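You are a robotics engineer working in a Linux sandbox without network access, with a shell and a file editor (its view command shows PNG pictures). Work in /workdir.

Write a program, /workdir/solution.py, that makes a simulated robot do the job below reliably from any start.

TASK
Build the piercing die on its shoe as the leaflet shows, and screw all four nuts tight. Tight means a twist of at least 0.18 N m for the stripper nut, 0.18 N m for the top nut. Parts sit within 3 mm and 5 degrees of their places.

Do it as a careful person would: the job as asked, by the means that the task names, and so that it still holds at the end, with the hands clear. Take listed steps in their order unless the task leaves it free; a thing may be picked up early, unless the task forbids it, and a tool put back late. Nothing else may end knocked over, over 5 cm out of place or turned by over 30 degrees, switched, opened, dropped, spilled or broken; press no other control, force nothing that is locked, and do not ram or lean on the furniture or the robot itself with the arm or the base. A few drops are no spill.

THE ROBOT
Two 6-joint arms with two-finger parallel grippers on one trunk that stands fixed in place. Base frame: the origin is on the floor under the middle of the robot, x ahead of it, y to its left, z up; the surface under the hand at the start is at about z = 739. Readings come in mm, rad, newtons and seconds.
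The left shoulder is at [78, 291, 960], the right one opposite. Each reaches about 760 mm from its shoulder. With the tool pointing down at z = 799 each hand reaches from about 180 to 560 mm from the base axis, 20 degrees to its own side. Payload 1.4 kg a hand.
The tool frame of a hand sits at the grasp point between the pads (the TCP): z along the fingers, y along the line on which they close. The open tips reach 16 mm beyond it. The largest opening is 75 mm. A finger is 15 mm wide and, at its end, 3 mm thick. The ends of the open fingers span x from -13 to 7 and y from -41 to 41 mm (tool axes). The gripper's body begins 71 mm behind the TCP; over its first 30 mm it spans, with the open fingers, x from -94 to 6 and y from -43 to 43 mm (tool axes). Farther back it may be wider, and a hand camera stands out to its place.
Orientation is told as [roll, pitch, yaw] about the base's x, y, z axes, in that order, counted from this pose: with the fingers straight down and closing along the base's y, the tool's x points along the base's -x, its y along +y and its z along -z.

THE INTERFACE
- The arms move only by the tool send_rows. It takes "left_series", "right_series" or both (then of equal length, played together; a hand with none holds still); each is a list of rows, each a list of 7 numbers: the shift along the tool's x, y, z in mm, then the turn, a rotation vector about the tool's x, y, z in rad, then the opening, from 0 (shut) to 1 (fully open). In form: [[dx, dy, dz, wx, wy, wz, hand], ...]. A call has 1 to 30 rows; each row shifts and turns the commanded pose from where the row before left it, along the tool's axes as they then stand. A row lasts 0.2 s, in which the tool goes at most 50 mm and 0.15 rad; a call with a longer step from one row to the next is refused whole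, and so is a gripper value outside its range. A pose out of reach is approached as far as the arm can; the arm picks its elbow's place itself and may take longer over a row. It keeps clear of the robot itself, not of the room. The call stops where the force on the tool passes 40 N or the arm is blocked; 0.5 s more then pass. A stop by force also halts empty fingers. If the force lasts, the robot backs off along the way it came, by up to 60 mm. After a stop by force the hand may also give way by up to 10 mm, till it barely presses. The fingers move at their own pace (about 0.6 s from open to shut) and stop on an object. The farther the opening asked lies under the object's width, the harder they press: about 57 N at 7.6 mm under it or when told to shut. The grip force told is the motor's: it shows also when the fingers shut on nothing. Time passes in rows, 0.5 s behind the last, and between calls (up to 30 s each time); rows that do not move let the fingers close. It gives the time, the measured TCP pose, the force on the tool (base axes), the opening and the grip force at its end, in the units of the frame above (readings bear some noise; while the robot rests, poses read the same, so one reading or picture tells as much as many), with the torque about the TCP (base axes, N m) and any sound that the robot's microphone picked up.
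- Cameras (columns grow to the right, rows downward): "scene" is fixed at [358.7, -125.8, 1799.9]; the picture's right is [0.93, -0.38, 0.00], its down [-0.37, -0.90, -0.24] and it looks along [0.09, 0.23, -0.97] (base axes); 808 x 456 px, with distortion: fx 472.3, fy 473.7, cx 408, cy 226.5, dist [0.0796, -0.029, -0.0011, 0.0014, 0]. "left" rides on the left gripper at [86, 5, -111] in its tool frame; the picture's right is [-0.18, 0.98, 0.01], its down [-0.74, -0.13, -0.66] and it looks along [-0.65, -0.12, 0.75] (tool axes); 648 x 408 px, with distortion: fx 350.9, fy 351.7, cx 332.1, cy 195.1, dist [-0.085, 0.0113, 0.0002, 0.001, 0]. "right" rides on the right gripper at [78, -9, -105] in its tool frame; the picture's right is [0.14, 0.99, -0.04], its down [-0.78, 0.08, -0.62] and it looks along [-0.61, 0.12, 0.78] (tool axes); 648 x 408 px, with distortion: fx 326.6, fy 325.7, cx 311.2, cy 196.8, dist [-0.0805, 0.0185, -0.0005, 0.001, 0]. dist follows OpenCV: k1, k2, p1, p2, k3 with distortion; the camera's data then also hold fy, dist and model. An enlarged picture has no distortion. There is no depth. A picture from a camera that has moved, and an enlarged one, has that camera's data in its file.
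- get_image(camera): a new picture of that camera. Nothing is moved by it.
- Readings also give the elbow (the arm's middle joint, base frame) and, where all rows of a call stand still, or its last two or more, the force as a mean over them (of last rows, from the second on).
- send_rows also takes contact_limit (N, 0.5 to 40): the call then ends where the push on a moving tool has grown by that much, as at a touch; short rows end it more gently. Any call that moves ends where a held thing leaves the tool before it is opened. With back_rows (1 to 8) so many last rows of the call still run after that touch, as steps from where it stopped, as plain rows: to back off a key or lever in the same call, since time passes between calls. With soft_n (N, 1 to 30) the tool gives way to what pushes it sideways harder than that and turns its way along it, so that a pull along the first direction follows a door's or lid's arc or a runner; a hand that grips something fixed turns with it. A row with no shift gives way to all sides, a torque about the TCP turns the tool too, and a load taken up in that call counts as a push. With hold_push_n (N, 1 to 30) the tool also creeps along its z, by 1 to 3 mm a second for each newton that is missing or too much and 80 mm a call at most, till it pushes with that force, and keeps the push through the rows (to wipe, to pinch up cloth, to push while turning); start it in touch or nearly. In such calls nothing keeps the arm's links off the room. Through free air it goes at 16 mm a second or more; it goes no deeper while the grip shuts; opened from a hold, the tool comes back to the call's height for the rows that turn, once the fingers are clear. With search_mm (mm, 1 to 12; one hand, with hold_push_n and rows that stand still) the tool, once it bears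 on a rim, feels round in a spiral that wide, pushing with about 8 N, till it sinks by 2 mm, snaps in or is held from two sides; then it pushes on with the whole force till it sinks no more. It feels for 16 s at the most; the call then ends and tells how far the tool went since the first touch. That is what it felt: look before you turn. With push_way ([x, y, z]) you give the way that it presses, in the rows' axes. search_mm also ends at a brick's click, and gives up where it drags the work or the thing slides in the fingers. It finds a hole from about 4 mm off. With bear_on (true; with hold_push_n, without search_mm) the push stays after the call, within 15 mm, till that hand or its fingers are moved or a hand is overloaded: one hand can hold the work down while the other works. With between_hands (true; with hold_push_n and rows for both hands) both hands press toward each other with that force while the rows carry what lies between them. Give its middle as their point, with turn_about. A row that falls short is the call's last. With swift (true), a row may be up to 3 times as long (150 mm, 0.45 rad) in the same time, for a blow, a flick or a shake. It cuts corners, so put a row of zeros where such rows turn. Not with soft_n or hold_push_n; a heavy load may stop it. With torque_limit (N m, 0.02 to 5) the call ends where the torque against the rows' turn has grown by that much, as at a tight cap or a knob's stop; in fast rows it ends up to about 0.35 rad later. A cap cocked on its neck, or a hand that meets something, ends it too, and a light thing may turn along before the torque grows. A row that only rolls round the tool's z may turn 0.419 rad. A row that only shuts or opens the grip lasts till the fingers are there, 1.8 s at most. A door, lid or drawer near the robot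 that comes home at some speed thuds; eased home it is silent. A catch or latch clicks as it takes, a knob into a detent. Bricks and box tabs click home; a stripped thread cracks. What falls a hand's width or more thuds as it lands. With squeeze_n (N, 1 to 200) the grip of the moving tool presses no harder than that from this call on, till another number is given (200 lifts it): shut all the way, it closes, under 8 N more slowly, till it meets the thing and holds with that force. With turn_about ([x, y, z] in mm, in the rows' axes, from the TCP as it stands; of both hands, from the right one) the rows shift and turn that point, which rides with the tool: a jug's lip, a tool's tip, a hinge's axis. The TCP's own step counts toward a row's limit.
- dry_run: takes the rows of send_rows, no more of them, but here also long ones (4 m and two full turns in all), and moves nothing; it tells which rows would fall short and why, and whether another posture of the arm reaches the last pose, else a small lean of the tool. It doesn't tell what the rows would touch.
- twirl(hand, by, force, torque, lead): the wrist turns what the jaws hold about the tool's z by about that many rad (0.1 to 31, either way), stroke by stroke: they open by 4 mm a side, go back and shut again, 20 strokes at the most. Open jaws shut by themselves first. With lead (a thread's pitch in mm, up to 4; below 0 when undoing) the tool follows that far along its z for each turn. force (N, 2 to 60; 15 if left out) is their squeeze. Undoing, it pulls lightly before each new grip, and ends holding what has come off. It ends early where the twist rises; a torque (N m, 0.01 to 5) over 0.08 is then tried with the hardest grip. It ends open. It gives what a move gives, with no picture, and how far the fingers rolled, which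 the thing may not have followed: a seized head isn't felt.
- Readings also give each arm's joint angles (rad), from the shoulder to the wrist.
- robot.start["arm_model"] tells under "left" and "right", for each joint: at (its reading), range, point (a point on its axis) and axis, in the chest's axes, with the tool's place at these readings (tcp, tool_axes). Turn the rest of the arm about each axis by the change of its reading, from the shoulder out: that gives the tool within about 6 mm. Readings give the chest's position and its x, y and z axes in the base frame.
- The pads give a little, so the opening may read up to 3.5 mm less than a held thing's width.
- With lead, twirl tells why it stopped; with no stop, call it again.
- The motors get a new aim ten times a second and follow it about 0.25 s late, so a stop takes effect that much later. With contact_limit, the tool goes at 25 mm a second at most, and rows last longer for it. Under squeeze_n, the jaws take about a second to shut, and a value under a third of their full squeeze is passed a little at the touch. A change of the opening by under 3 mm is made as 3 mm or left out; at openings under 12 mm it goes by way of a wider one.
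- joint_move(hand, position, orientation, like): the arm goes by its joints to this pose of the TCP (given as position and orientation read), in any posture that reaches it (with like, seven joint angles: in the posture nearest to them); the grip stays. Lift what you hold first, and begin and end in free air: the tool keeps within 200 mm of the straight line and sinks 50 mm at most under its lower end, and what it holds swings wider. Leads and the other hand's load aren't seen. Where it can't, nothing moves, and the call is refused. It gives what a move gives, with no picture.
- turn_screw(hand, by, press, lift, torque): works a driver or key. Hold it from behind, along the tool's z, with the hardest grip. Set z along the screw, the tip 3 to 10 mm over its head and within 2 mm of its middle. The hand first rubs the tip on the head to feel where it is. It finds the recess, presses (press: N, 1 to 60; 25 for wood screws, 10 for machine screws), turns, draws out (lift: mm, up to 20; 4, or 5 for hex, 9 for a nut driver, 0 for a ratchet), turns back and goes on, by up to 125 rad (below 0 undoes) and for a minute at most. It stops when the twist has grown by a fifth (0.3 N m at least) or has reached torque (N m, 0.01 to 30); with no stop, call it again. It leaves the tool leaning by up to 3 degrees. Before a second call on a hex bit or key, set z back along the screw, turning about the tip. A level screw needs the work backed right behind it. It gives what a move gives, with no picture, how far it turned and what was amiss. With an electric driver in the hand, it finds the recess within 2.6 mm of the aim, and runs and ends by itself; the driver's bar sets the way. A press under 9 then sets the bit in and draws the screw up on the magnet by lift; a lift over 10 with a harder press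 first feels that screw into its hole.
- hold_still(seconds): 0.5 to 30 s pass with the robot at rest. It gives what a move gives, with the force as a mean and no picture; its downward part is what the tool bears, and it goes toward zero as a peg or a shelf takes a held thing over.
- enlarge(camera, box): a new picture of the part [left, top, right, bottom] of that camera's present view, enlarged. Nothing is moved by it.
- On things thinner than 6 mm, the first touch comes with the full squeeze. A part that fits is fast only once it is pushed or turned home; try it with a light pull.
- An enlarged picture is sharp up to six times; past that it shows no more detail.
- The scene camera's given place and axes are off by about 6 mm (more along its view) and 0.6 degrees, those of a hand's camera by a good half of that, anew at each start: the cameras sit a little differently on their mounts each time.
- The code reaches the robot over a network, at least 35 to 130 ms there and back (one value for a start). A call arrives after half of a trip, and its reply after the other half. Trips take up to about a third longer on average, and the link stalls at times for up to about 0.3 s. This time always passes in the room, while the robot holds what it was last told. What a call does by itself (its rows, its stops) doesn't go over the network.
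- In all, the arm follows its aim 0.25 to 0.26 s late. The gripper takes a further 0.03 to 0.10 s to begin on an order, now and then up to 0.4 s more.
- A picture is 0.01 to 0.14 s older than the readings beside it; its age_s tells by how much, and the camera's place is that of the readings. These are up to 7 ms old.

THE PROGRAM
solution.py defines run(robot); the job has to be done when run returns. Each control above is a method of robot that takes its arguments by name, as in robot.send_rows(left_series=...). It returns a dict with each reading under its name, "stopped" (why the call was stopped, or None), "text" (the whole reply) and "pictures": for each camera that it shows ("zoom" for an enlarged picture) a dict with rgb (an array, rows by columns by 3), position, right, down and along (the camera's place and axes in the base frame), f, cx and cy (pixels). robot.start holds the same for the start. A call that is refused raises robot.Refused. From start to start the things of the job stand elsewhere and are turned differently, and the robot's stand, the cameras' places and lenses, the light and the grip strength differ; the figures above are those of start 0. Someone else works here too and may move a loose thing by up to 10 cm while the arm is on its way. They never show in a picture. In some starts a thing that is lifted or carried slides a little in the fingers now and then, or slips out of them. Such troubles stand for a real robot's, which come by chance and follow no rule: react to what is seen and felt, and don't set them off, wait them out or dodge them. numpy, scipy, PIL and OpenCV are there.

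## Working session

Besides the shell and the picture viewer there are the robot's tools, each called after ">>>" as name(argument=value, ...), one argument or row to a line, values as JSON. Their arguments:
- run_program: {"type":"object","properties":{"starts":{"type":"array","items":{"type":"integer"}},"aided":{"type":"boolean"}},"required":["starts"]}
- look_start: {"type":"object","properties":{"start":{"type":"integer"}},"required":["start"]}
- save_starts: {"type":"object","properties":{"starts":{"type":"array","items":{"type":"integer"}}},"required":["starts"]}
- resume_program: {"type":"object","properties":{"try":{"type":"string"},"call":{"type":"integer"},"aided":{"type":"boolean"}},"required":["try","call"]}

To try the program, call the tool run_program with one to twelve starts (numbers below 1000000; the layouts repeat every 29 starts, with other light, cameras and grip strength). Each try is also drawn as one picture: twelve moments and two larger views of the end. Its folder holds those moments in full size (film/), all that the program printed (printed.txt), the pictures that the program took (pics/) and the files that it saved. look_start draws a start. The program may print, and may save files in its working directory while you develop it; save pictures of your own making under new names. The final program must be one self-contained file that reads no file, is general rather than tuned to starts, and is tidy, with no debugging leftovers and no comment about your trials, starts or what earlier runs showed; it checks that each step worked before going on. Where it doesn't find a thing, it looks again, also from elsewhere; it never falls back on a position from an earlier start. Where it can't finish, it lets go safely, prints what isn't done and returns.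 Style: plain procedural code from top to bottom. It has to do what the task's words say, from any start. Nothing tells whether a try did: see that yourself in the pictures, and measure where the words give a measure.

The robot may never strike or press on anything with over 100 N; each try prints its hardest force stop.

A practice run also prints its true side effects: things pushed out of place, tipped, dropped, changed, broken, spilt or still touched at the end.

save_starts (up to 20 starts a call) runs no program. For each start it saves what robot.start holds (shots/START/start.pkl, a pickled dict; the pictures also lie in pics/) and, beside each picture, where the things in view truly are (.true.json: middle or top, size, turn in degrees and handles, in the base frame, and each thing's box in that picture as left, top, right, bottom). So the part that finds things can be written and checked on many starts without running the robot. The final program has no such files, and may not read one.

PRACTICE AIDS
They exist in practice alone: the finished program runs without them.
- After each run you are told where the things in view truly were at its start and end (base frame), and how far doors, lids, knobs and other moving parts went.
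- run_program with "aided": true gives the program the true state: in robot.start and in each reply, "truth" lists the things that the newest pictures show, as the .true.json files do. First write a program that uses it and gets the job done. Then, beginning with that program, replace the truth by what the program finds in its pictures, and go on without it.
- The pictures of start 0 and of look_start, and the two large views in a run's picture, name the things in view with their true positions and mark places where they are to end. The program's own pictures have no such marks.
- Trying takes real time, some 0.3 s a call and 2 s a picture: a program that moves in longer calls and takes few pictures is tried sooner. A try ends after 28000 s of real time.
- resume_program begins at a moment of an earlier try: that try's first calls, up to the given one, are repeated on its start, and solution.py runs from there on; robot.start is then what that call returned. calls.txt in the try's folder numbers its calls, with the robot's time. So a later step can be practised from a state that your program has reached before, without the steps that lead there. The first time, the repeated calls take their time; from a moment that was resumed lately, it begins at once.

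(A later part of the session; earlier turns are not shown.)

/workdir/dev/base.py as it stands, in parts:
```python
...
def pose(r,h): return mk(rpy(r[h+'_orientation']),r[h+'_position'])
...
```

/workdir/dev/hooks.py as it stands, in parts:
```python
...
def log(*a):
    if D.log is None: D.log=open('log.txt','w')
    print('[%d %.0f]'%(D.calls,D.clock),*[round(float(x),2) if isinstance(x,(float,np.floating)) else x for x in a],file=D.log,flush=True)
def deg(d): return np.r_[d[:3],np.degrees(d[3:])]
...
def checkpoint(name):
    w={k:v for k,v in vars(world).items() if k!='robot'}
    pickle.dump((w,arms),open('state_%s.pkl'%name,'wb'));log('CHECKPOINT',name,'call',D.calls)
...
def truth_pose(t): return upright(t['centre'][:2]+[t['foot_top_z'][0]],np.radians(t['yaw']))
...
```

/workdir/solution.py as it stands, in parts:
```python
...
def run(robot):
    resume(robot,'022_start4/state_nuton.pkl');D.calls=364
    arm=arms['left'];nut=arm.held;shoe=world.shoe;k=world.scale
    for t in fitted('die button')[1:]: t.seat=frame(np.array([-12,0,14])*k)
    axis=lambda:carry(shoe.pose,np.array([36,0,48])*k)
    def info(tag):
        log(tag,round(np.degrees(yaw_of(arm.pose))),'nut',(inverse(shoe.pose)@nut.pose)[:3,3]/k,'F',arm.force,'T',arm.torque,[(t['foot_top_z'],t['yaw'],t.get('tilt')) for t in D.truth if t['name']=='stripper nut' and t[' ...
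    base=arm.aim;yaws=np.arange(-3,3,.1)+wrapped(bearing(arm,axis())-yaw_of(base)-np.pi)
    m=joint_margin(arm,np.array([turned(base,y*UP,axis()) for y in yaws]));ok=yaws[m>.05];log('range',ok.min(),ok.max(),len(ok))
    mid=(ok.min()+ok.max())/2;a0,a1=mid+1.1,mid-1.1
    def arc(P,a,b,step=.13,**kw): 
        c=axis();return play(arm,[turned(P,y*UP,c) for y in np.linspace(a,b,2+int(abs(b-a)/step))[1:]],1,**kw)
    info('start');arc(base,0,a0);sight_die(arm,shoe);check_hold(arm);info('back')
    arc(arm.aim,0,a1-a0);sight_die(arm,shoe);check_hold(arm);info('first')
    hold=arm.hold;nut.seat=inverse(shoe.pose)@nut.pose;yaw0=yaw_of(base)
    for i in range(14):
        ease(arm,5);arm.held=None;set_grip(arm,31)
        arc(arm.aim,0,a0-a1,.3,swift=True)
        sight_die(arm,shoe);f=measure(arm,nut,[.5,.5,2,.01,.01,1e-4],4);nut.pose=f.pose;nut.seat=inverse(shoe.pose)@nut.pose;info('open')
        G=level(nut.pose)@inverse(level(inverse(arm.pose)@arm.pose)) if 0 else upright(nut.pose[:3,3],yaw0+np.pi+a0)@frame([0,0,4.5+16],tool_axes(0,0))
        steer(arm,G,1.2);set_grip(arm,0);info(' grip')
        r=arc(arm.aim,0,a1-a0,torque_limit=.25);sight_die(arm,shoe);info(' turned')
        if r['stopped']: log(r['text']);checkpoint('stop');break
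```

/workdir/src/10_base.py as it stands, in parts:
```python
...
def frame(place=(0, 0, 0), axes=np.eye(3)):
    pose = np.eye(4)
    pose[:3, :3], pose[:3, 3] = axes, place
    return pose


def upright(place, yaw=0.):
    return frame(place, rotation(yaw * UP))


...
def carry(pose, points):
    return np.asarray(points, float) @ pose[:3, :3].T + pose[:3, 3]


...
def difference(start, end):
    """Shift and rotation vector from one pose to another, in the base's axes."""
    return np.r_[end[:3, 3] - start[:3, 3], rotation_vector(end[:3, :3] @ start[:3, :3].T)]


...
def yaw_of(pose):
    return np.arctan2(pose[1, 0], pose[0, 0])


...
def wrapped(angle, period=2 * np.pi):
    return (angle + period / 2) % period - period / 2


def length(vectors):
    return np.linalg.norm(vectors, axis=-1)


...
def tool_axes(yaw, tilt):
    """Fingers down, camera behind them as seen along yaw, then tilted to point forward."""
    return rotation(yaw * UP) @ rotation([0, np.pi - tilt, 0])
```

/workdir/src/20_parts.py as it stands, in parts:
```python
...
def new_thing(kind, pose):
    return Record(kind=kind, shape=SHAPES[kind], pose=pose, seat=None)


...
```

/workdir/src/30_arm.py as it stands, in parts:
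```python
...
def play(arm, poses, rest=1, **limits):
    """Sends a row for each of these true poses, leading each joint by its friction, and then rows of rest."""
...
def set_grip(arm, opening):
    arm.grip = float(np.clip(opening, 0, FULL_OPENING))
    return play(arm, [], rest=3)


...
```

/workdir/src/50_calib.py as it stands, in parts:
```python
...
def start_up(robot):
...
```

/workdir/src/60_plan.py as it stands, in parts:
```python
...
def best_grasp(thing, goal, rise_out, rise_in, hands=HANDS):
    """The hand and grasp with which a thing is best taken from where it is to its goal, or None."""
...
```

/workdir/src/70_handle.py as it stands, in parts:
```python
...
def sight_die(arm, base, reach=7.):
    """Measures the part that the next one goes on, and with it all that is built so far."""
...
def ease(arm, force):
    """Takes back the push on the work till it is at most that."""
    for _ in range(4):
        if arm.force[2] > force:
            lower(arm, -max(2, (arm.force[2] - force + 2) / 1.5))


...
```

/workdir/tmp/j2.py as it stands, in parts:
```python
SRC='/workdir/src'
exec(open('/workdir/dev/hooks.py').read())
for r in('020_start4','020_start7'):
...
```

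```bash
cd /workdir && R=$(ls -d runs/* | tail -1); echo $R; grep -v ' fit ' $R/log.txt | cut -c1-600
```

```text
runs/028_start4
[364 0] range -0.57 3.43 41
[364 0] start 68 nut [36.   -0.79 47.4 ] F [ 1.5 -2.1  8. ] T [-0.02  0.39  0.  ] [] []
[367 419] back -150 nut [36.96 -1.09 45.34] F [ 4.4 -1.1  4.9] T [ 0.2  -0.01 -0.55] [([777.0, 791.0], 142.0, 0)] [([427.0, 43.0, 755.0], 96.0)]
[370 424] first 87 nut [34.72 -0.18 45.77] F [ 1.1 -0.4  1.8] T [-0.06  0.06  0.04] [([777.0, 791.0], 20.0, 0)] [([427.0, 43.0, 755.0], 96.0)]
[374 428] open -148 nut [36.12  0.57 46.73] F [ 3.4 -1.4 -0.3] T [0.05 0.03 0.  ] [([777.0, 791.0], 21.0, 0)] [([427.0, 43.0, 755.0], 96.0)]
[377 431]    steer 3 [ 1.4 -0.8 -0.6 -0.4 -0.2  0.4]
[378 433]  grip -146 nut [36.12  0.57 46.73] F [ 1.89 -0.99  0.06] T [ 0.03  0.03 -0.05] [([777.0, 791.0], 21.0, 0)] [([427.0, 43.0, 755.0], 96.0)]
[380 437]  turned 88 nut [36.12  0.57 46.73] F [ 1.9 -1.2  0.2] T [-0.11 -0.39  0.05] [([776.0, 790.0], -104.0, 0)] [([427.0, 43.0, 755.0], 96.0)]
[384 441] open -147 nut [36.27  0.58 45.95] F [ 2.9 -1.9 -0.5] T [ 0.01  0.04 -0.06] [([776.0, 790.0], -104.0, 0)] [([427.0, 43.0, 755.0], 96.0)]
[384 441]    steer 0 [-0.  -0.2 -0.9 -0.5  0.2 -0.5]
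[385 442]  grip -147 nut [36.27  0.58 45.95] F [-0.23 -0.05 -0.29] T [-0.1  -0.07 -0.02] [([776.0, 790.0], -104.0, 0)] [([427.0, 43.0, 755.0], 96.0)]
[387 447]  turned 88 nut [36.27  0.58 45.95] F [-0.4 -1.1  1.3] T [-0.18 -0.4   0.05] [([776.0, 790.0], 131.0, 0)] [([427.0, 43.0, 755.0], 96.0)]
[391 451] open -147 nut [36.17  0.44 46.3 ] F [ 2.7 -1.6 -1.1] T [-0.03  0.02  0.  ] [([776.0, 790.0], 133.0, 0)] [([427.0, 43.0, 755.0], 96.0)]
[391 451]    steer 0 [-0.4 -0.1 -0.9 -0.4  0.  -0.2]
[392 452]  grip -146 nut [36.17  0.44 46.3 ] F [ 2.24 -1.53 -0.44] T [-0.04 -0.01 -0.01] [([776.0, 790.0], 132.0, 0)] [([427.0, 43.0, 755.0], 96.0)]
[394 457]  turned 88 nut [36.17  0.44 46.3 ] F [-0.1 -1.  -0.6] T [-0.15 -0.45  0.04] [([776.0, 790.0], 7.0, 0)] [([427.0, 43.0, 755.0], 96.0)]
[398 461] open -147 nut [36.29  0.78 45.88] F [ 0.1  0.2 -0.9] T [-0.01  0.02  0.  ] [([776.0, 790.0], 13.0, 0)] [([427.0, 43.0, 755.0], 96.0)]
[400 463]    steer 2 [ 0.4  0.3  0.7  0.  -0.   0.2]
[401 464]  grip -147 nut [36.29  0.78 45.88] F [-3.12  1.04 -0.06] T [ 0.03 -0.04  0.03] [([776.0, 790.0], 13.0, 0)] [([427.0, 43.0, 755.0], 96.0)]
[403 468]  turned 88 nut [36.29  0.78 45.88] F [ 2.1 -1.1  1.3] T [-0.13 -0.19  0.01] [([775.0, 789.0], -112.0, 0)] [([427.0, 43.0, 755.0], 96.0)]
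[407 472] open -147 nut [36.41  0.67 45.16] F [ 3.9 -2.5 -0.3] T [-0.01  0.02  0.  ] [([775.0, 789.0], -112.0, 0)] [([427.0, 43.0, 755.0], 96.0)]
[408 473]    steer 1 [ 0.8  0.1  0.2  0.2 -0.1  0.5]
[409 475]  grip -146 nut [36.41  0.67 45.16] F [ 2.52 -1.21  3.12] T [ 0.06  0.04 -0.01] [([775.0, 789.0], -112.0, 0)] [([427.0, 43.0, 755.0], 96.0)]
[411 479]  turned 88 nut [36.41  0.67 45.16] F [ 1.7 -1.   1. ] T [-0.11 -0.14  0.04] [([775.0, 789.0], 123.0, 0)] [([427.0, 43.0, 755.0], 96.0)]
[415 483] open -147 nut [36.47  0.71 44.75] F [ 2.5 -1.3 -0.9] T [0.02 0.   0.  ] [([775.0, 789.0], 123.0, 0)] [([427.0, 43.0, 755.0], 96.0)]
[415 483]    steer 0 [-0.4 -0.7  0.4 -0.2  0.1 -0.1]
[416 485]  grip -146 nut [36.47  0.71 44.75] F [ 2.94 -1.3  -0.13] T [ 0.01  0.02 -0.03] [([775.0, 789.0], 123.0, 0)] [([427.0, 43.0, 755.0], 96.0)]
[418 489]  turned 89 nut [36.47  0.71 44.75] F [ 1.  -1.2  0.2] T [-0.11 -0.38  0.07] [([775.0, 789.0], -2.0, 0)] [([427.0, 43.0, 755.0], 96.0)]
[422 493] open -147 nut [36.53  0.68 44.45] F [ 3.8 -2.2 -0.6] T [-0.01  0.02 -0.02] [([775.0, 789.0], -1.0, 0)] [([427.0, 43.0, 755.0], 96.0)]
[425 496]    steer 3 [ 0.8 -0.4  1.   0.2 -0.2 -0.2]
[426 497]  grip -147 nut [36.53  0.68 44.45] F [ 0.06 -0.22 -0.13] T [-0.03  0.   -0.03] [([775.0, 789.0], -1.0, 0)] [([427.0, 43.0, 755.0], 96.0)]
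[428 502]  turned 88 nut [36.53  0.68 44.45] F [-0.1 -1.4  1.8] T [-0.11 -0.33  0.08] [([774.0, 788.0], -126.0, 0)] [([427.0, 43.0, 755.0], 96.0)]
[432 506] open -147 nut [36.48  0.67 44.56] F [ 1.6 -1.7 -1.5] T [-0.01  0.01  0.01] [([774.0, 788.0], -125.0, 0)] [([427.0, 43.0, 755.0], 96.0)]
[435 509]    steer 3 [-0.  -0.2 -1.3 -0.1 -0.2 -0.2]
[436 510]  grip -147 nut [36.48  0.67 44.56] F [-3.1   1.09 -0.25] T [-0.05 -0.2  -0.02] [([774.0, 788.0], -125.0, 0)] [([427.0, 42.0, 755.0], 96.0)]
[438 514]  turned 88 nut [36.48  0.67 44.56] F [ 1.  -1.3  0.3] T [-0.16 -0.37  0.06] [([774.0, 788.0], 111.0, 0)] [([427.0, 42.0, 755.0], 96.0)]
[442 518] open -147 nut [36.37  0.85 44.1 ] F [ 3.1 -1.7 -0.7] T [-0.02  0.   -0.02] [([774.0, 788.0], 115.0, 0)] [([427.0, 42.0, 755.0], 96.0)]
[444 520]    steer 2 [ 0.1  0.1  0.5 -0.   0.   0.2]
[445 522]  grip -146 nut [36.37  0.85 44.1 ] F [-0.02 -0.13  1.66] T [-0.02  0.03  0.  ] [([774.0, 788.0], 115.0, 0)] [([427.0, 42.0, 755.0], 96.0)]
[447 526]  turned 88 nut [36.37  0.85 44.1 ] F [ 0.4 -1.9  4.1] T [-0.08 -0.13  0.03] [([774.0, 788.0], -10.0, 0)] [([427.0, 42.0, 755.0], 96.0)]
[451 530] open -147 nut [36.32  0.89 43.74] F [ 2.9 -1.5 -1.3] T [-0.02  0.03 -0.05] [([774.0, 788.0], -11.0, 0)] [([427.0, 42.0, 755.0], 96.0)]
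[454 533]    steer 3 [-0.5 -0.3  0.5  0.3  0.1  0.2]
[455 534]  grip -146 nut [36.32  0.89 43.74] F [-2.3   1.42  1.11] T [ 0.    0.01 -0.01] [([774.0, 788.0], -11.0, 0)] [([427.0, 43.0, 755.0], 96.0)]
[457 539]  turned 88 nut [36.32  0.89 43.74] F [ 1.4 -1.7  4. ] T [-0.17 -0.17  0.04] [([773.0, 787.0], -137.0, 0)] [([427.0, 43.0, 755.0], 96.0)]
[461 543] open -147 nut [36.59  1.1  43.18] F [ 3.5 -1.6 -0.8] T [0.02 0.03 0.  ] [([773.0, 787.0], -134.0, 0)] [([427.0, 43.0, 755.0], 96.0)]
[461 543]    steer 0 [-0.5 -0.5 -0.5 -0.4  0.4 -0.3]
[462 544]  grip -146 nut [36.59  1.1  43.18] F [ 3.78 -2.6  -0.01] T [ 0.28  0.15 -0.1 ] [([773.0, 787.0], -134.0, 0)] [([427.0, 42.0, 755.0], 96.0)]
[464 549]  turned 88 nut [36.59  1.1  43.18] F [ 0.7 -0.3 -0.1] T [-0.15 -0.37  0.07] [([773.0, 787.0], 102.0, 0)] [([427.0, 42.0, 755.0], 96.0)]
[468 553] open -147 nut [36.32  1.02 43.31] F [ 3.5 -1.7 -0.9] T [-0.03  0.04 -0.02] [([773.0, 787.0], 106.0, 0)] [([427.0, 42.0, 755.0], 96.0)]
[471 556]    steer 3 [-0.9  0.7 -1.  -0.1  0.1 -0.1]
[472 558]  grip -147 nut [36.32  1.02 43.31] F [-1.94  1.27  0.01] T [-0.1  -0.02  0.01] [([773.0, 787.0], 106.0, 0)] [([427.0, 43.0, 755.0], 96.0)]
[474 562]  turned 88 nut [36.32  1.02 43.31] F [ 0.4 -1.2  1. ] T [-0.17 -0.28  0.07] [([773.0, 787.0], -19.0, 0)] [([427.0, 43.0, 755.0], 96.0)]
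[478 566] open -147 nut [36.21  0.99 43.16] F [ 1.2 -1.3 -0.9] T [-0.01  0.   -0.06] [([773.0, 787.0], -18.0, 0)] [([427.0, 43.0, 755.0], 96.0)]
[480 568]    steer 2 [ 0.8 -0.   0.   0.1 -0.4 -0. ]
[481 569]  grip -147 nut [36.21  0.99 43.16] F [ 0.36 -0.31 -0.63] T [-0.06 -0.02  0.06] [([773.0, 787.0], -18.0, 0)] [([427.0, 43.0, 755.0], 96.0)]
[483 573]  turned 88 nut [36.21  0.99 43.16] F [ 1.2 -1.9 -0.5] T [-0.13 -0.38  0.09] [([772.0, 786.0], -143.0, 0)] [([427.0, 43.0, 755.0], 96.0)]
[487 577] open -147 nut [36.42  1.07 42.55] F [ 3.3 -1.7 -1.4] T [-0.03  0.03 -0.01] [([772.0, 786.0], -140.0, 0)] [([427.0, 43.0, 755.0], 96.0)]
[489 580]    steer 2 [-0.2  0.2  0.   0.2  0.1 -0. ]
[490 581]  grip -147 nut [36.42  1.07 42.55] F [-0.87 -0.52  0.75] T [0.17 0.12 0.01] [([772.0, 786.0], -140.0, 0)] [([427.0, 43.0, 755.0], 96.0)]
[492 585]  turned 88 nut [36.42  1.07 42.55] F [0.3 0.1 1.3] T [-0.08 -0.23  0.09] [([772.0, 786.0], 95.0, 0)] [([427.0, 43.0, 755.0], 96.0)]
[492 585] end cpu 2.54 wall 896.29
```

```bash
cd /workdir
python3 - <<'E'
s=open('solution.py').read()
s=s[:s.index("    mid=(ok.min()")]+'''    mid=(ok.min()+ok.max())/2+yaw_of(base)+np.pi;a0,a1=mid+1.8,mid-1.8
    nut.seat=frame(np.array([36,0,47])*k);ease(arm,5);arm.held=None;set_grip(arm,35);sight_die(arm,shoe)
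    z=47.
    def at(y): return upright(carry(shoe.pose,np.array([36,0,z])*k),y)@frame([0,0,5+16],tool_axes(0,0))
    def arc(a,b,step,**kw):
        n=2+int(abs(b-a)/step);w=np.minimum(1,.5*np.minimum(np.arange(n)+1,n-np.arange(n)))
        return play(arm,[at(y) for y in a+(b-a)*np.cumsum(w)/w.sum()],0,swift=True,**kw)
    y=mid+wrapped(yaw_of(arm.aim)+np.pi-mid)
    for i in range(14):
        t=[time.time()];arc(y,a0,.42);t.append(time.time());info(' back');log(deg(difference(arm.aim,arm.pose)))
        arm.grip=(0,19.5,21)[i%3] if i<6 else 19.;play(arm,[],1);t.append(time.time())
        z=max(41,z-.57);r=arc(a0,a1,.42);y=a1;t.append(time.time());log('turned',arm.torque,arm.force,arm.opening,r['left_finger_force'],deg(difference(arm.aim,arm.pose)))
        T=arm.torque[2]
        if T>.2: checkpoint('tight');break
        arm.grip=35;play(arm,[],1);t.append(time.time())
        sight_die(arm,shoe);t.append(time.time());info('open');log('wall',np.diff(t))
    for g in (19,17,0):
        arm.grip=35;play(arm,[],1);arc(a1,a1+1,.42);sight_die(arm,shoe);info('before');arm.grip=g;play(arm,[],1)
        r=arc(a1+1,a1+.6,.1);sight_die(arm,shoe);info('more %d %.0f'%(g,r['left_finger_force']))
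    r=arc(a1+.6,a1+.75,.05);sight_die(arm,shoe);info('undo')
    r=arc(a1+.75,a1+.9,.05);sight_die(arm,shoe);info('undo')
'''
open('solution.py','w').write(s)
E
```

```text
(no output)
```

>>> resume_program(
  try="022_start4",
  call=364,
  aided=true,
)

```text
start 4: the program ran to its end; ended at 540 s after 95 calls; force stops 0; side effects: ds shoe is still touched; picture: runs/029_start4/film.png
truly, at the start (base frame, mm): die shoe middle [427.0, 42.0, 755.0], turned 96.0 degrees; stripper plate middle [328.0, -196.0, 750.0], turned 60.0 degrees; punch plate middle [523.0, 45.0, 748.0], turned 94.0 degrees; backing plate middle [384.0, 267.0, 741.0], turned -107.0 degrees; die button middle [444.0, -175.0, 739.0], turned 21.0 degrees; strip guide middle [314.0, 115.0, 737.0], turned 12.0 degrees; guide pillar middle [586.0, 318.0, 784.0], turned 145.0 degrees; die spring middle [526.0, 491.0, 756.0], turned 158.0 degrees; headed punch middle [545.0, -127.0, 768.0], turned -109.0 degrees; die button middle [406.0, -117.0, 739.0], turned -174.0 degrees; strip guide middle [484.0, 347.0, 737.0], turned -67.0 degrees; guide pillar middle [585.0, 265.0, 784.0], turned 51.0 degrees; die spring middle [634.0, 78.0, 756.0], turned 178.0 degrees; headed punch middle [544.0, -176.0, 768.0], turned -78.0 degrees; stripper nut middle [517.0, 193.0, 738.0], turned 101.0 degrees; top nut middle [262.0, 275.0, 738.0], turned -151.0 degrees
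truly, at the end (base frame, mm): die shoe middle [427.0, 43.0, 755.0], turned 96.0 degrees; stripper plate middle [427.0, 43.0, 767.0], turned 96.0 degrees; punch plate middle [523.0, 45.0, 748.0], turned 94.0 degrees; backing plate middle [384.0, 267.0, 741.0], turned -107.0 degrees; die button middle [426.0, 55.0, 754.0], turned -144.0 degrees; strip guide middle [423.0, 78.0, 758.0], turned -84.0 degrees; guide pillar middle [586.0, 318.0, 784.0], turned 145.0 degrees; die spring middle [526.0, 491.0, 756.0], turned 158.0 degrees; headed punch middle [545.0, -127.0, 768.0], turned -109.0 degrees; strip guide middle [431.0, 7.0, 758.0], turned -84.0 degrees; guide pillar middle [585.0, 265.0, 784.0], turned 51.0 degrees; die spring middle [634.0, 78.0, 756.0], turned 178.0 degrees; headed punch middle [544.0, -176.0, 768.0], turned -78.0 degrees; stripper nut middle [517.0, 193.0, 738.0], turned 101.0 degrees; top nut middle [262.0, 275.0, 738.0], turned -151.0 degrees; stripper nut middle [437.0, 121.0, 760.0], turned -52.0 degrees
```

```bash
cd /workdir && R=$(ls -d runs/* | tail -1); echo $R; grep -v ' fit \| back ' $R/log.txt | sed 's/nut \[[^]]*\]//' | cut -c1-200
```

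```text
runs/029_start4
[364 0] range -0.57 3.43 41
[368 420] [-3.47 -1.61  0.81 -0.33  0.3  -2.67]
[370 424] turned [0.02 0.02 0.  ] [ 0.6 -1.   1.7] 22.5 58.2 [-6.21  4.87 -0.14  1.16  1.55  0.92]
[372 425] open 47  F [ 1.24 -0.93 -0.37] T [0.01 0.03 0.03] [([770.0, 790.0], -64.0, 12)] [([427.0, 43.0, 755.0], 96.0)]
[372 425] wall [10.    6.97 24.36  6.35  1.04]
[373 427] [-3.6  -0.66  0.05 -0.3   0.42 -2.79]
[375 431] turned [-0.01  0.02 -0.01] [ 2.5 -2.  -0.8] 19.5 0.0 [-2.67  2.98 -0.16  0.14  0.35  2.35]
[377 432] open 47  F [ 1.67 -0.93 -1.29] T [ 0.   -0.03  0.03] [] [([427.0, 43.0, 755.0], 96.0)]
[377 432] wall [27.77  1.54  1.74  0.62  0.54]
[378 434] [-3.06 -0.52 -0.09  0.05  0.18 -2.58]
[380 438] turned [-0.01  0.01  0.02] [ 1.7 -1.9 -0.6] 20.4 0.0 [-1.32  0.62 -0.18  0.13  0.16  1.09]
[382 439] open 47  F [ 2.27 -2.12 -0.8 ] T [-0.03  0.03  0.  ] [] [([427.0, 43.0, 755.0], 96.0)]
[382 439] wall [1.87 0.69 1.87 0.93 0.55]
[383 442] [-3.1   0.27 -0.    0.03  0.3  -2.46]
[385 446] turned [-0.01  0.03  0.03] [ 2.3 -1.8 -1.1] 0.0 44.5 [-1.24  1.9   1.16  0.3   0.35  2.34]
[387 446] open 47  F [ 2.32 -2.28 -0.91] T [-0.01  0.02  0.  ] [] [([427.0, 43.0, 755.0], 96.0)]
[387 446] wall [1.79 0.69 1.85 0.65 0.53]
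[388 449] [-3.86  0.99 -0.1   0.08  0.3  -2.69]
[390 453] turned [0.02 0.   0.01] [ 2.1 -1.9 -0.9] 18.9 0.0 [ 0.08  2.1  -0.22  0.22  0.09  1.2 ]
[392 454] open 47  F [ 0.98 -0.59 -1.2 ] T [ 0.01 -0.01  0.02] [] [([427.0, 43.0, 755.0], 96.0)]
[392 454] wall [1.8  0.66 6.28 0.64 0.53]
[393 457] [-2.21  0.87  0.5   0.12  0.05 -1.37]
[395 460] turned [ 0.    0.   -0.01] [ 3.  -2.6 -1.2] 21.0 0.1 [-0.68  2.22 -0.24  0.23 -0.09  1.19]
[397 461] open 47  F [ 0.74 -0.58 -0.93] T [ 0.01  0.02 -0.02] [] [([427.0, 43.0, 755.0], 96.0)]
[397 461] wall [1.54 0.56 6.52 0.6  0.53]
[398 464] [-2.03  2.   -0.82  0.14  0.27 -2.41]
[400 468] turned [ 0.03 -0.02  0.01] [ 2.5 -1.2 -1.3] 18.9 0.0 [-1.45  3.15 -0.28  0.16 -0.06  2.34]
[402 468] open 47  F [ 0.85 -0.2  -1.02] T [-0.01  0.01  0.09] [] [([427.0, 43.0, 755.0], 96.0)]
[402 468] wall [1.61 0.64 7.02 0.63 0.58]
[403 471] [-2.22  0.79 -0.18  0.09  0.1  -2.58]
[405 475] turned [ 0.04 -0.02  0.03] [ 0.3 -0.6 -1. ] 18.9 0.0 [ 1.16  1.1  -0.69  0.18 -0.1   0.57]
[407 476] open 47  F [ 1.17 -1.08 -1.31] T [ 0.01 -0.01  0.01] [] [([427.0, 43.0, 755.0], 96.0)]
[407 476] wall [ 1.47  0.51 10.51  0.68  0.61]
[408 479] [-2.84  1.05 -0.09  0.07  0.23 -2.41]
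[410 482] turned [0.02 0.01 0.04] [ 2.6 -2.  -0.8] 18.9 0.0 [-1.39  2.5   0.06  0.19  0.23  2.34]
[412 483] open 47  F [ 2.32 -1.9  -0.74] T [0.03 0.   0.01] [] [([427.0, 43.0, 755.0], 96.0)]
[412 483] wall [ 1.63  0.63 10.2   0.57  0.56]
[413 486] [-3.61  0.78 -0.36  0.09  0.28 -2.58]
[415 490] turned [ 0.03 -0.03 -0.01] [ 2.8 -1.7 -1.4] 18.9 0.0 [-1.69  3.13 -0.09  0.35  0.22  2.45]
[417 491] open 47  F [ 1.87 -1.   -0.98] T [0.01 0.02 0.03] [] [([427.0, 43.0, 755.0], 96.0)]
[417 491] wall [ 1.77  0.84 13.36  0.58  0.56]
[418 493] [-0.64  1.58  0.29  0.08  0.13 -1.32]
[420 497] turned [0.04 0.03 0.04] [ 1.9 -1.7 -1.4] 18.9 0.1 [-2.13  4.36  0.08  0.4   0.02  2.45]
[422 498] open 47  F [ 0.63 -0.32 -0.84] T [ 0.09 -0.02  0.02] [] [([427.0, 43.0, 755.0], 96.0)]
[422 498] wall [ 1.63  0.56 12.64  0.54  0.56]
[423 501] [-2.62  1.58 -0.71  0.16  0.15 -2.69]
[425 504] turned [ 0.05 -0.03  0.05] [ 1.1 -0.3 -0.7] 18.9 0.0 [-0.82  0.27 -1.03 -0.02 -0.08  0.58]
[427 505] open 47  F [-0.15  0.29 -0.88] T [0.   0.01 0.06] [] [([427.0, 43.0, 755.0], 96.0)]
[427 505] wall [ 1.63  0.59 11.23  0.64  0.62]
[428 508] [-0.78  0.   -0.53 -0.05  0.11 -1.48]
[430 512] turned [ 0.   -0.02  0.01] [ 2.5 -2.7 -0.6] 18.9 0.0 [-2.26  3.07 -0.32  0.36  0.13  2.56]
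[432 513] open 47  F [ 1.76 -1.5  -1.  ] T [ 0.   -0.01  0.02] [] [([427.0, 43.0, 755.0], 96.0)]
[432 513] wall [ 1.96  0.66 12.92  0.99  0.56]
[433 516] [-2.66  1.19 -0.    0.36  0.19 -2.59]
[435 519] turned [0.03 0.02 0.01] [ 3.  -2.1 -0.9] 18.9 0.0 [-2.48  3.07  1.5   0.4   0.02  2.33]
[437 520] open 47  F [ 1.   -0.81 -0.79] T [ 0.01 -0.01  0.  ] [] [([427.0, 43.0, 755.0], 96.0)]
[437 520] wall [ 1.81  0.62 14.87  0.64  0.61]
[440 522] before 102  F [-2.5  2.8  0.5] T [-0.01 -0.02 -0.01] [] [([427.0, 43.0, 755.0], 96.0)]
[443 525] more 19 0 82  F [ 2.  -1.4 -0.7] T [0.02 0.   0.05] [] [([427.0, 43.0, 755.0], 96.0)]
[446 528] before 102  F [-2.4  2.7  1.6] T [0.01 0.   0.01] [] [([427.0, 43.0, 755.0], 96.0)]
[449 531] more 17 0 82  F [ 3.  -2.5 -1.4] T [-0.03  0.02  0.  ] [] [([427.0, 43.0, 755.0], 96.0)]
[452 533] before 102  F [-2.6  2.4  1.1] T [-0.04 -0.02 -0.05] [] [([427.0, 43.0, 755.0], 96.0)]
[455 536] more 0 58 82  F [ 1.4 -2.1  5. ] T [-0.02  0.05  0.06] [] [([427.0, 43.0, 755.0], 96.0)]
[457 538] undo 90  F [-1.7  0.9  2.1] T [-0.01  0.02 -0.1 ] [] [([427.0, 43.0, 755.0], 96.0)]
[459 539] undo 98  F [-2.1  1.4  5.7] T [-0.02  0.02 -0.06] [] [([427.0, 43.0, 755.0], 96.0)]
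[459 539] end cpu 1.5 wall 325.42
```

```bash
cd /workdir && ls shots shots/4 && cat > tmp/reach.py <<'E'
SRC='/workdir/src'
exec(open('/workdir/dev/hooks.py').read())
import json
def load(s):
    st=pickle.load(open('/workdir/shots/%d/start.pkl'%s,'rb'));start_up(Record(start=st))
    T=[]
    for f in glob.glob('/workdir/shots/%d/**/*.true.json'%s,recursive=True):
        j=json.load(open(f));j=j['things'] if isinstance(j,dict) else j
        for t in j:
            if not any(u['name']==t['name'] and u['centre']==t['centre'] for u in T): T.append(t)
    T.sort(key=lambda t:t['name']!='die shoe')
    L=[new_thing(t['name'].replace('die shoe','shoe'),truth_pose(t)) for t in T if t['name'].replace('die shoe','shoe') in SHAPES]
    for k in('guide pillar','headed punch'):
        P=[t.pose[:3,3] for t in L if t.kind==k]
        if len(P)==2: a,b=P;L.append(new_thing('rack',upright(np.r_[(a+b)[:2]/2,L[0].pose[2,3]],np.arctan2(*(a-b)[1::-1]))))
    world.things=L;world.shoe=L[0];world.table=L[0].pose[2,3];world.scale=max(T[0]['size'])/172;L[0].seat=frame()
    return st,T
if __name__=='__main__':
  for s in range(20):
    load(s);k=world.scale;out=[];t0=time.time()
    r=lambda p:[int(length((p[:3,3]-SHOULDERS[h])[:2])) for h in HANDS]
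    for st in STEPS:
        for x in st.places:
            base=world.shoe.pose@frame([0,0,0 if st.base=='shoe' else 72*k]);goal=base@frame(np.array([x,0,st.home])*k)
            c=[t for t in world.things if t.kind==st.kind and t.seat is None]
            if not c: t=new_thing(st.kind,goal);t.seat=1;world.things.append(t);continue
            G=[best_grasp(t,goal,35 if st.kind in('guide pillar','headed punch') else 15,(st.entry-st.home)*k+12) for t in c]
            i=int(np.argmin([g.cost if g else 1e9 for g in G]));g=G[i];t=c[i]
            if not g or g.cost>7: out.append('%s %s>%s %s'%(st.kind.split()[0][:3]+st.kind.split()[1][:3],r(t.pose),r(goal),'NONE' if not g else '%s%d c%.0f'%(g.arm.hand[0],round(np.degrees(g.tilt)),g.cost)))
            t.pose=goal;t.seat=1
    print(s,len(world.things),'k%.2f'%k,r(world.shoe.pose),'; '.join(out).replace(', ',','),'%.0fs'%(time.time()-t0))
E
python3 tmp/reach.py
```

```text
shots:
0
1
10
1000
11
12
13
14
15
16
17
18
19
2
29
3
30
38
4
5
58
6
7
8
9

shots/4:
pics
start.pkl
0 20 k1.00 [517, 601] diebut [654,369]>[522,593] NONE; diebut [599,608]>[513,609] NONE; heapun [712,620]>[522,593] NONE; heapun [758,633]>[513,609] NONE 1s
1 20 k1.02 [498, 531] diebut [740,472]>[493,540] r0 c8; strgui [869,628]>[483,558] NONE; punpla [626,626]>[498,531] l45 c7; heapun [649,519]>[503,523] NONE; heapun [684,506]>[493,540] NONE 1s
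2 20 k1.06 [545, 495] punpla [701,620]>[545,495] NONE; heapun [748,415]>[554,490] NONE; heapun [794,424]>[536,501] NONE 1s
3 20 k1.04 [503, 547] diebut [684,623]>[508,539] NONE; punpla [608,616]>[503,547] r40 c10; heapun [720,561]>[497,556] NONE; heapun [762,562]>[508,539] NONE 1s
4 20 k0.98 [448, 501] heapun [646,514]>[440,508] NONE; heapun [678,499]>[456,494] NONE 2s
5 20 k0.95 [470, 600] strpla [612,491]>[470,600] NONE; punpla [588,675]>[470,600] NONE; heapun [658,597]>[477,595] NONE; heapun [692,590]>[463,605] NONE 1s
6 20 k0.95 [480, 499] heapun [685,535]>[486,492] NONE; heapun [719,526]>[473,506] NONE 2s
7 20 k0.95 [420, 521] heapun [616,519]>[410,514] NONE; heapun [658,518]>[431,528] NONE 2s
8 20 k0.97 [483, 537] punpla [567,728]>[483,537] NONE; heapun [635,491]>[488,529] NONE; heapun [682,502]>[478,545] NONE 1s
9 20 k1.08 [446, 465] diebut [655,872]>[437,455] NONE; heapun [692,465]>[456,475] NONE; heapun [740,471]>[437,455] NONE 2s
10 20 k1.02 [601, 470] heapun [850,502]>[609,464] NONE; heapun [870,485]>[593,475] NONE 1s
11 20 k1.01 [407, 433] heapun [646,467]>[418,427] NONE; heapun [691,470]>[396,438] NONE 2s
12 20 k1.08 [502, 432] punpla [704,646]>[502,432] NONE; heapun [819,579]>[513,426] NONE; heapun [865,590]>[492,437] NONE 1s
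13 20 k1.08 [516, 471] heapun [731,499]>[528,469] NONE; heapun [767,489]>[504,473] NONE 1s
14 20 k0.97 [557, 511] diebut [376,740]>[552,519] NONE; punpla [652,614]>[557,511] NONE; heapun [747,564]>[562,503] NONE; heapun [770,546]>[552,519] NONE 1s
15 20 k0.93 [460, 537] punpla [594,706]>[460,537] NONE; heapun [671,617]>[469,533] NONE; heapun [694,596]>[452,542] NONE 1s
16 20 k1.00 [479, 559] diebut [659,276]>[473,566] NONE; punpla [603,712]>[479,559] NONE; heapun [664,414]>[485,551] NONE; heapun [711,420]>[473,566] NONE 1s
17 20 k1.01 [592, 584] diebut [341,500]>[586,591] NONE; diebut [643,500]>[598,577] NONE; strgui [380,624]>[576,605] r45 c9; punpla [698,630]>[592,584] NONE; heapun [770,559]>[586,591] NONE; heapun [803,552]>[598,577] NONE 1s
18 20 k1.03 [503, 486] heapun [655,417]>[510,478] NONE; heapun [703,421]>[495,493] NONE 1s
19 20 k0.94 [254, 526] heapun [524,510]>[265,526] NONE; heapun [560,494]>[243,527] NONE 1s
```

```bash
cd /workdir && ls runs/022_start4/film | tr '\n' ' '; python3 -c "
from PIL import Image
import glob
print([Image.open(f).size for f in sorted(glob.glob('runs/022_start4/film/*'))][-3:], Image.open('runs/022_start4/film.png').size)"
```

```text
00_84s.png 01_106s.png 02_120s.png 03_142s.png 04_158s.png 05_186s.png 06_210s.png 07_248s.png 08_276s.png 09_327s.png 10_365s.png 11_414s.png [(640, 400), (640, 400), (640, 400)] (1280, 1000)
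```

View /workdir/runs/022_start4/film.png

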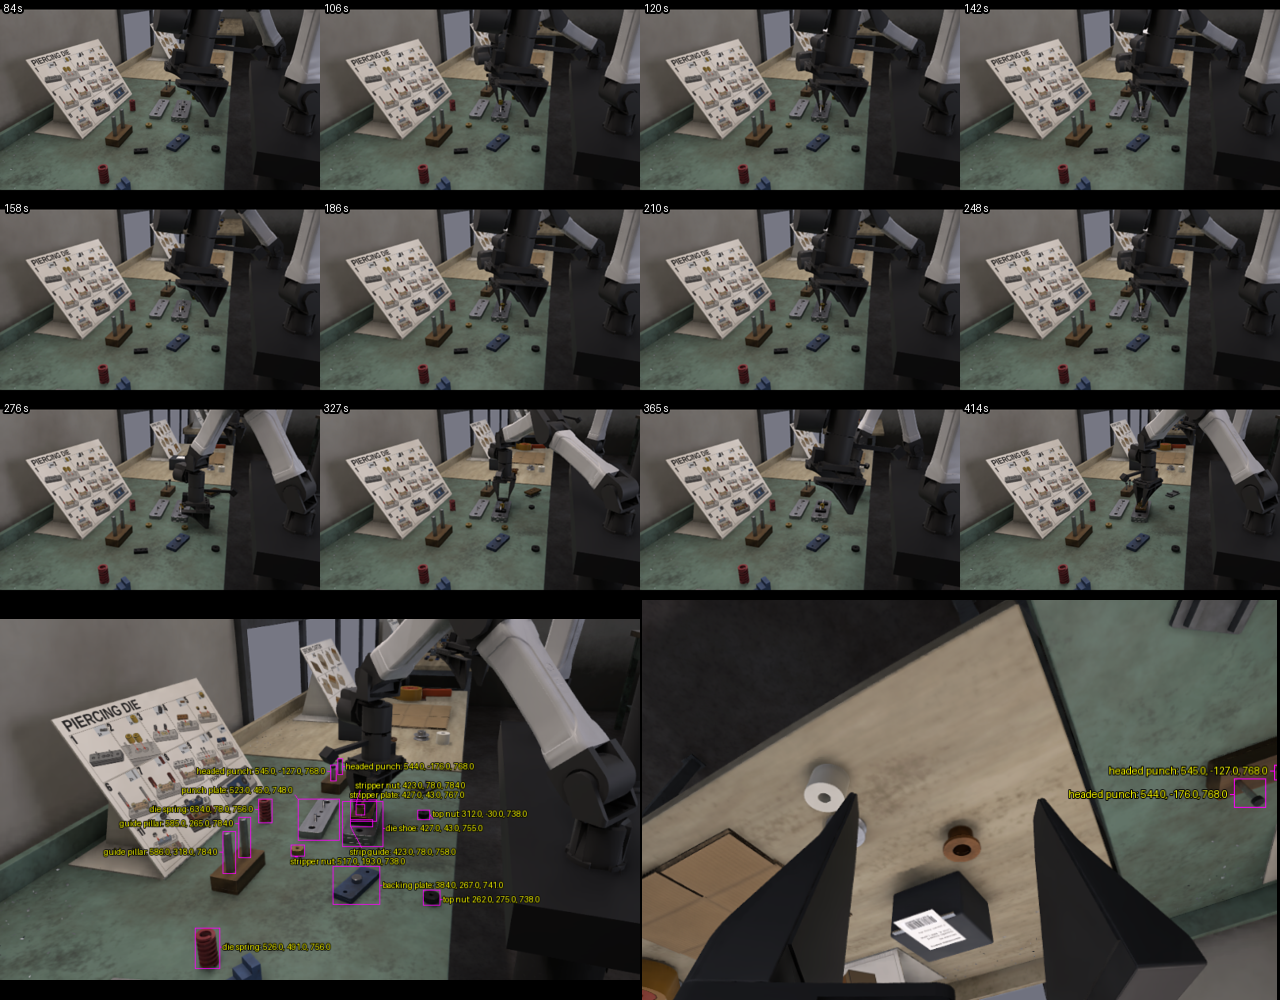

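```bash
cd /workdir && ls && wc -l src/* dev/* tmp/*.py
```

```text
dev
pics
runs
shots
solution.py
src
start0
tmp
   92 src/10_base.py
   75 src/20_parts.py
  224 src/30_arm.py
  267 src/40_vision.py
  146 src/50_calib.py
   50 src/60_plan.py
  149 src/70_handle.py
   44 dev/base.py
   13 dev/ed.py
   83 dev/hooks.py
   11 dev/sh.py
  163 dev/vis0.py
   13 tmp/a.py
   26 tmp/cal1.py
   39 tmp/cal2.py
   18 tmp/depth.py
   24 tmp/exp.py
   14 tmp/fing.py
   17 tmp/fing2.py
   21 tmp/j.py
    9 tmp/j2.py
   21 tmp/m.py
   26 tmp/rack.py
   31 tmp/reach.py
   14 tmp/shapes.py
   61 tmp/shp.py
 1651 total
```

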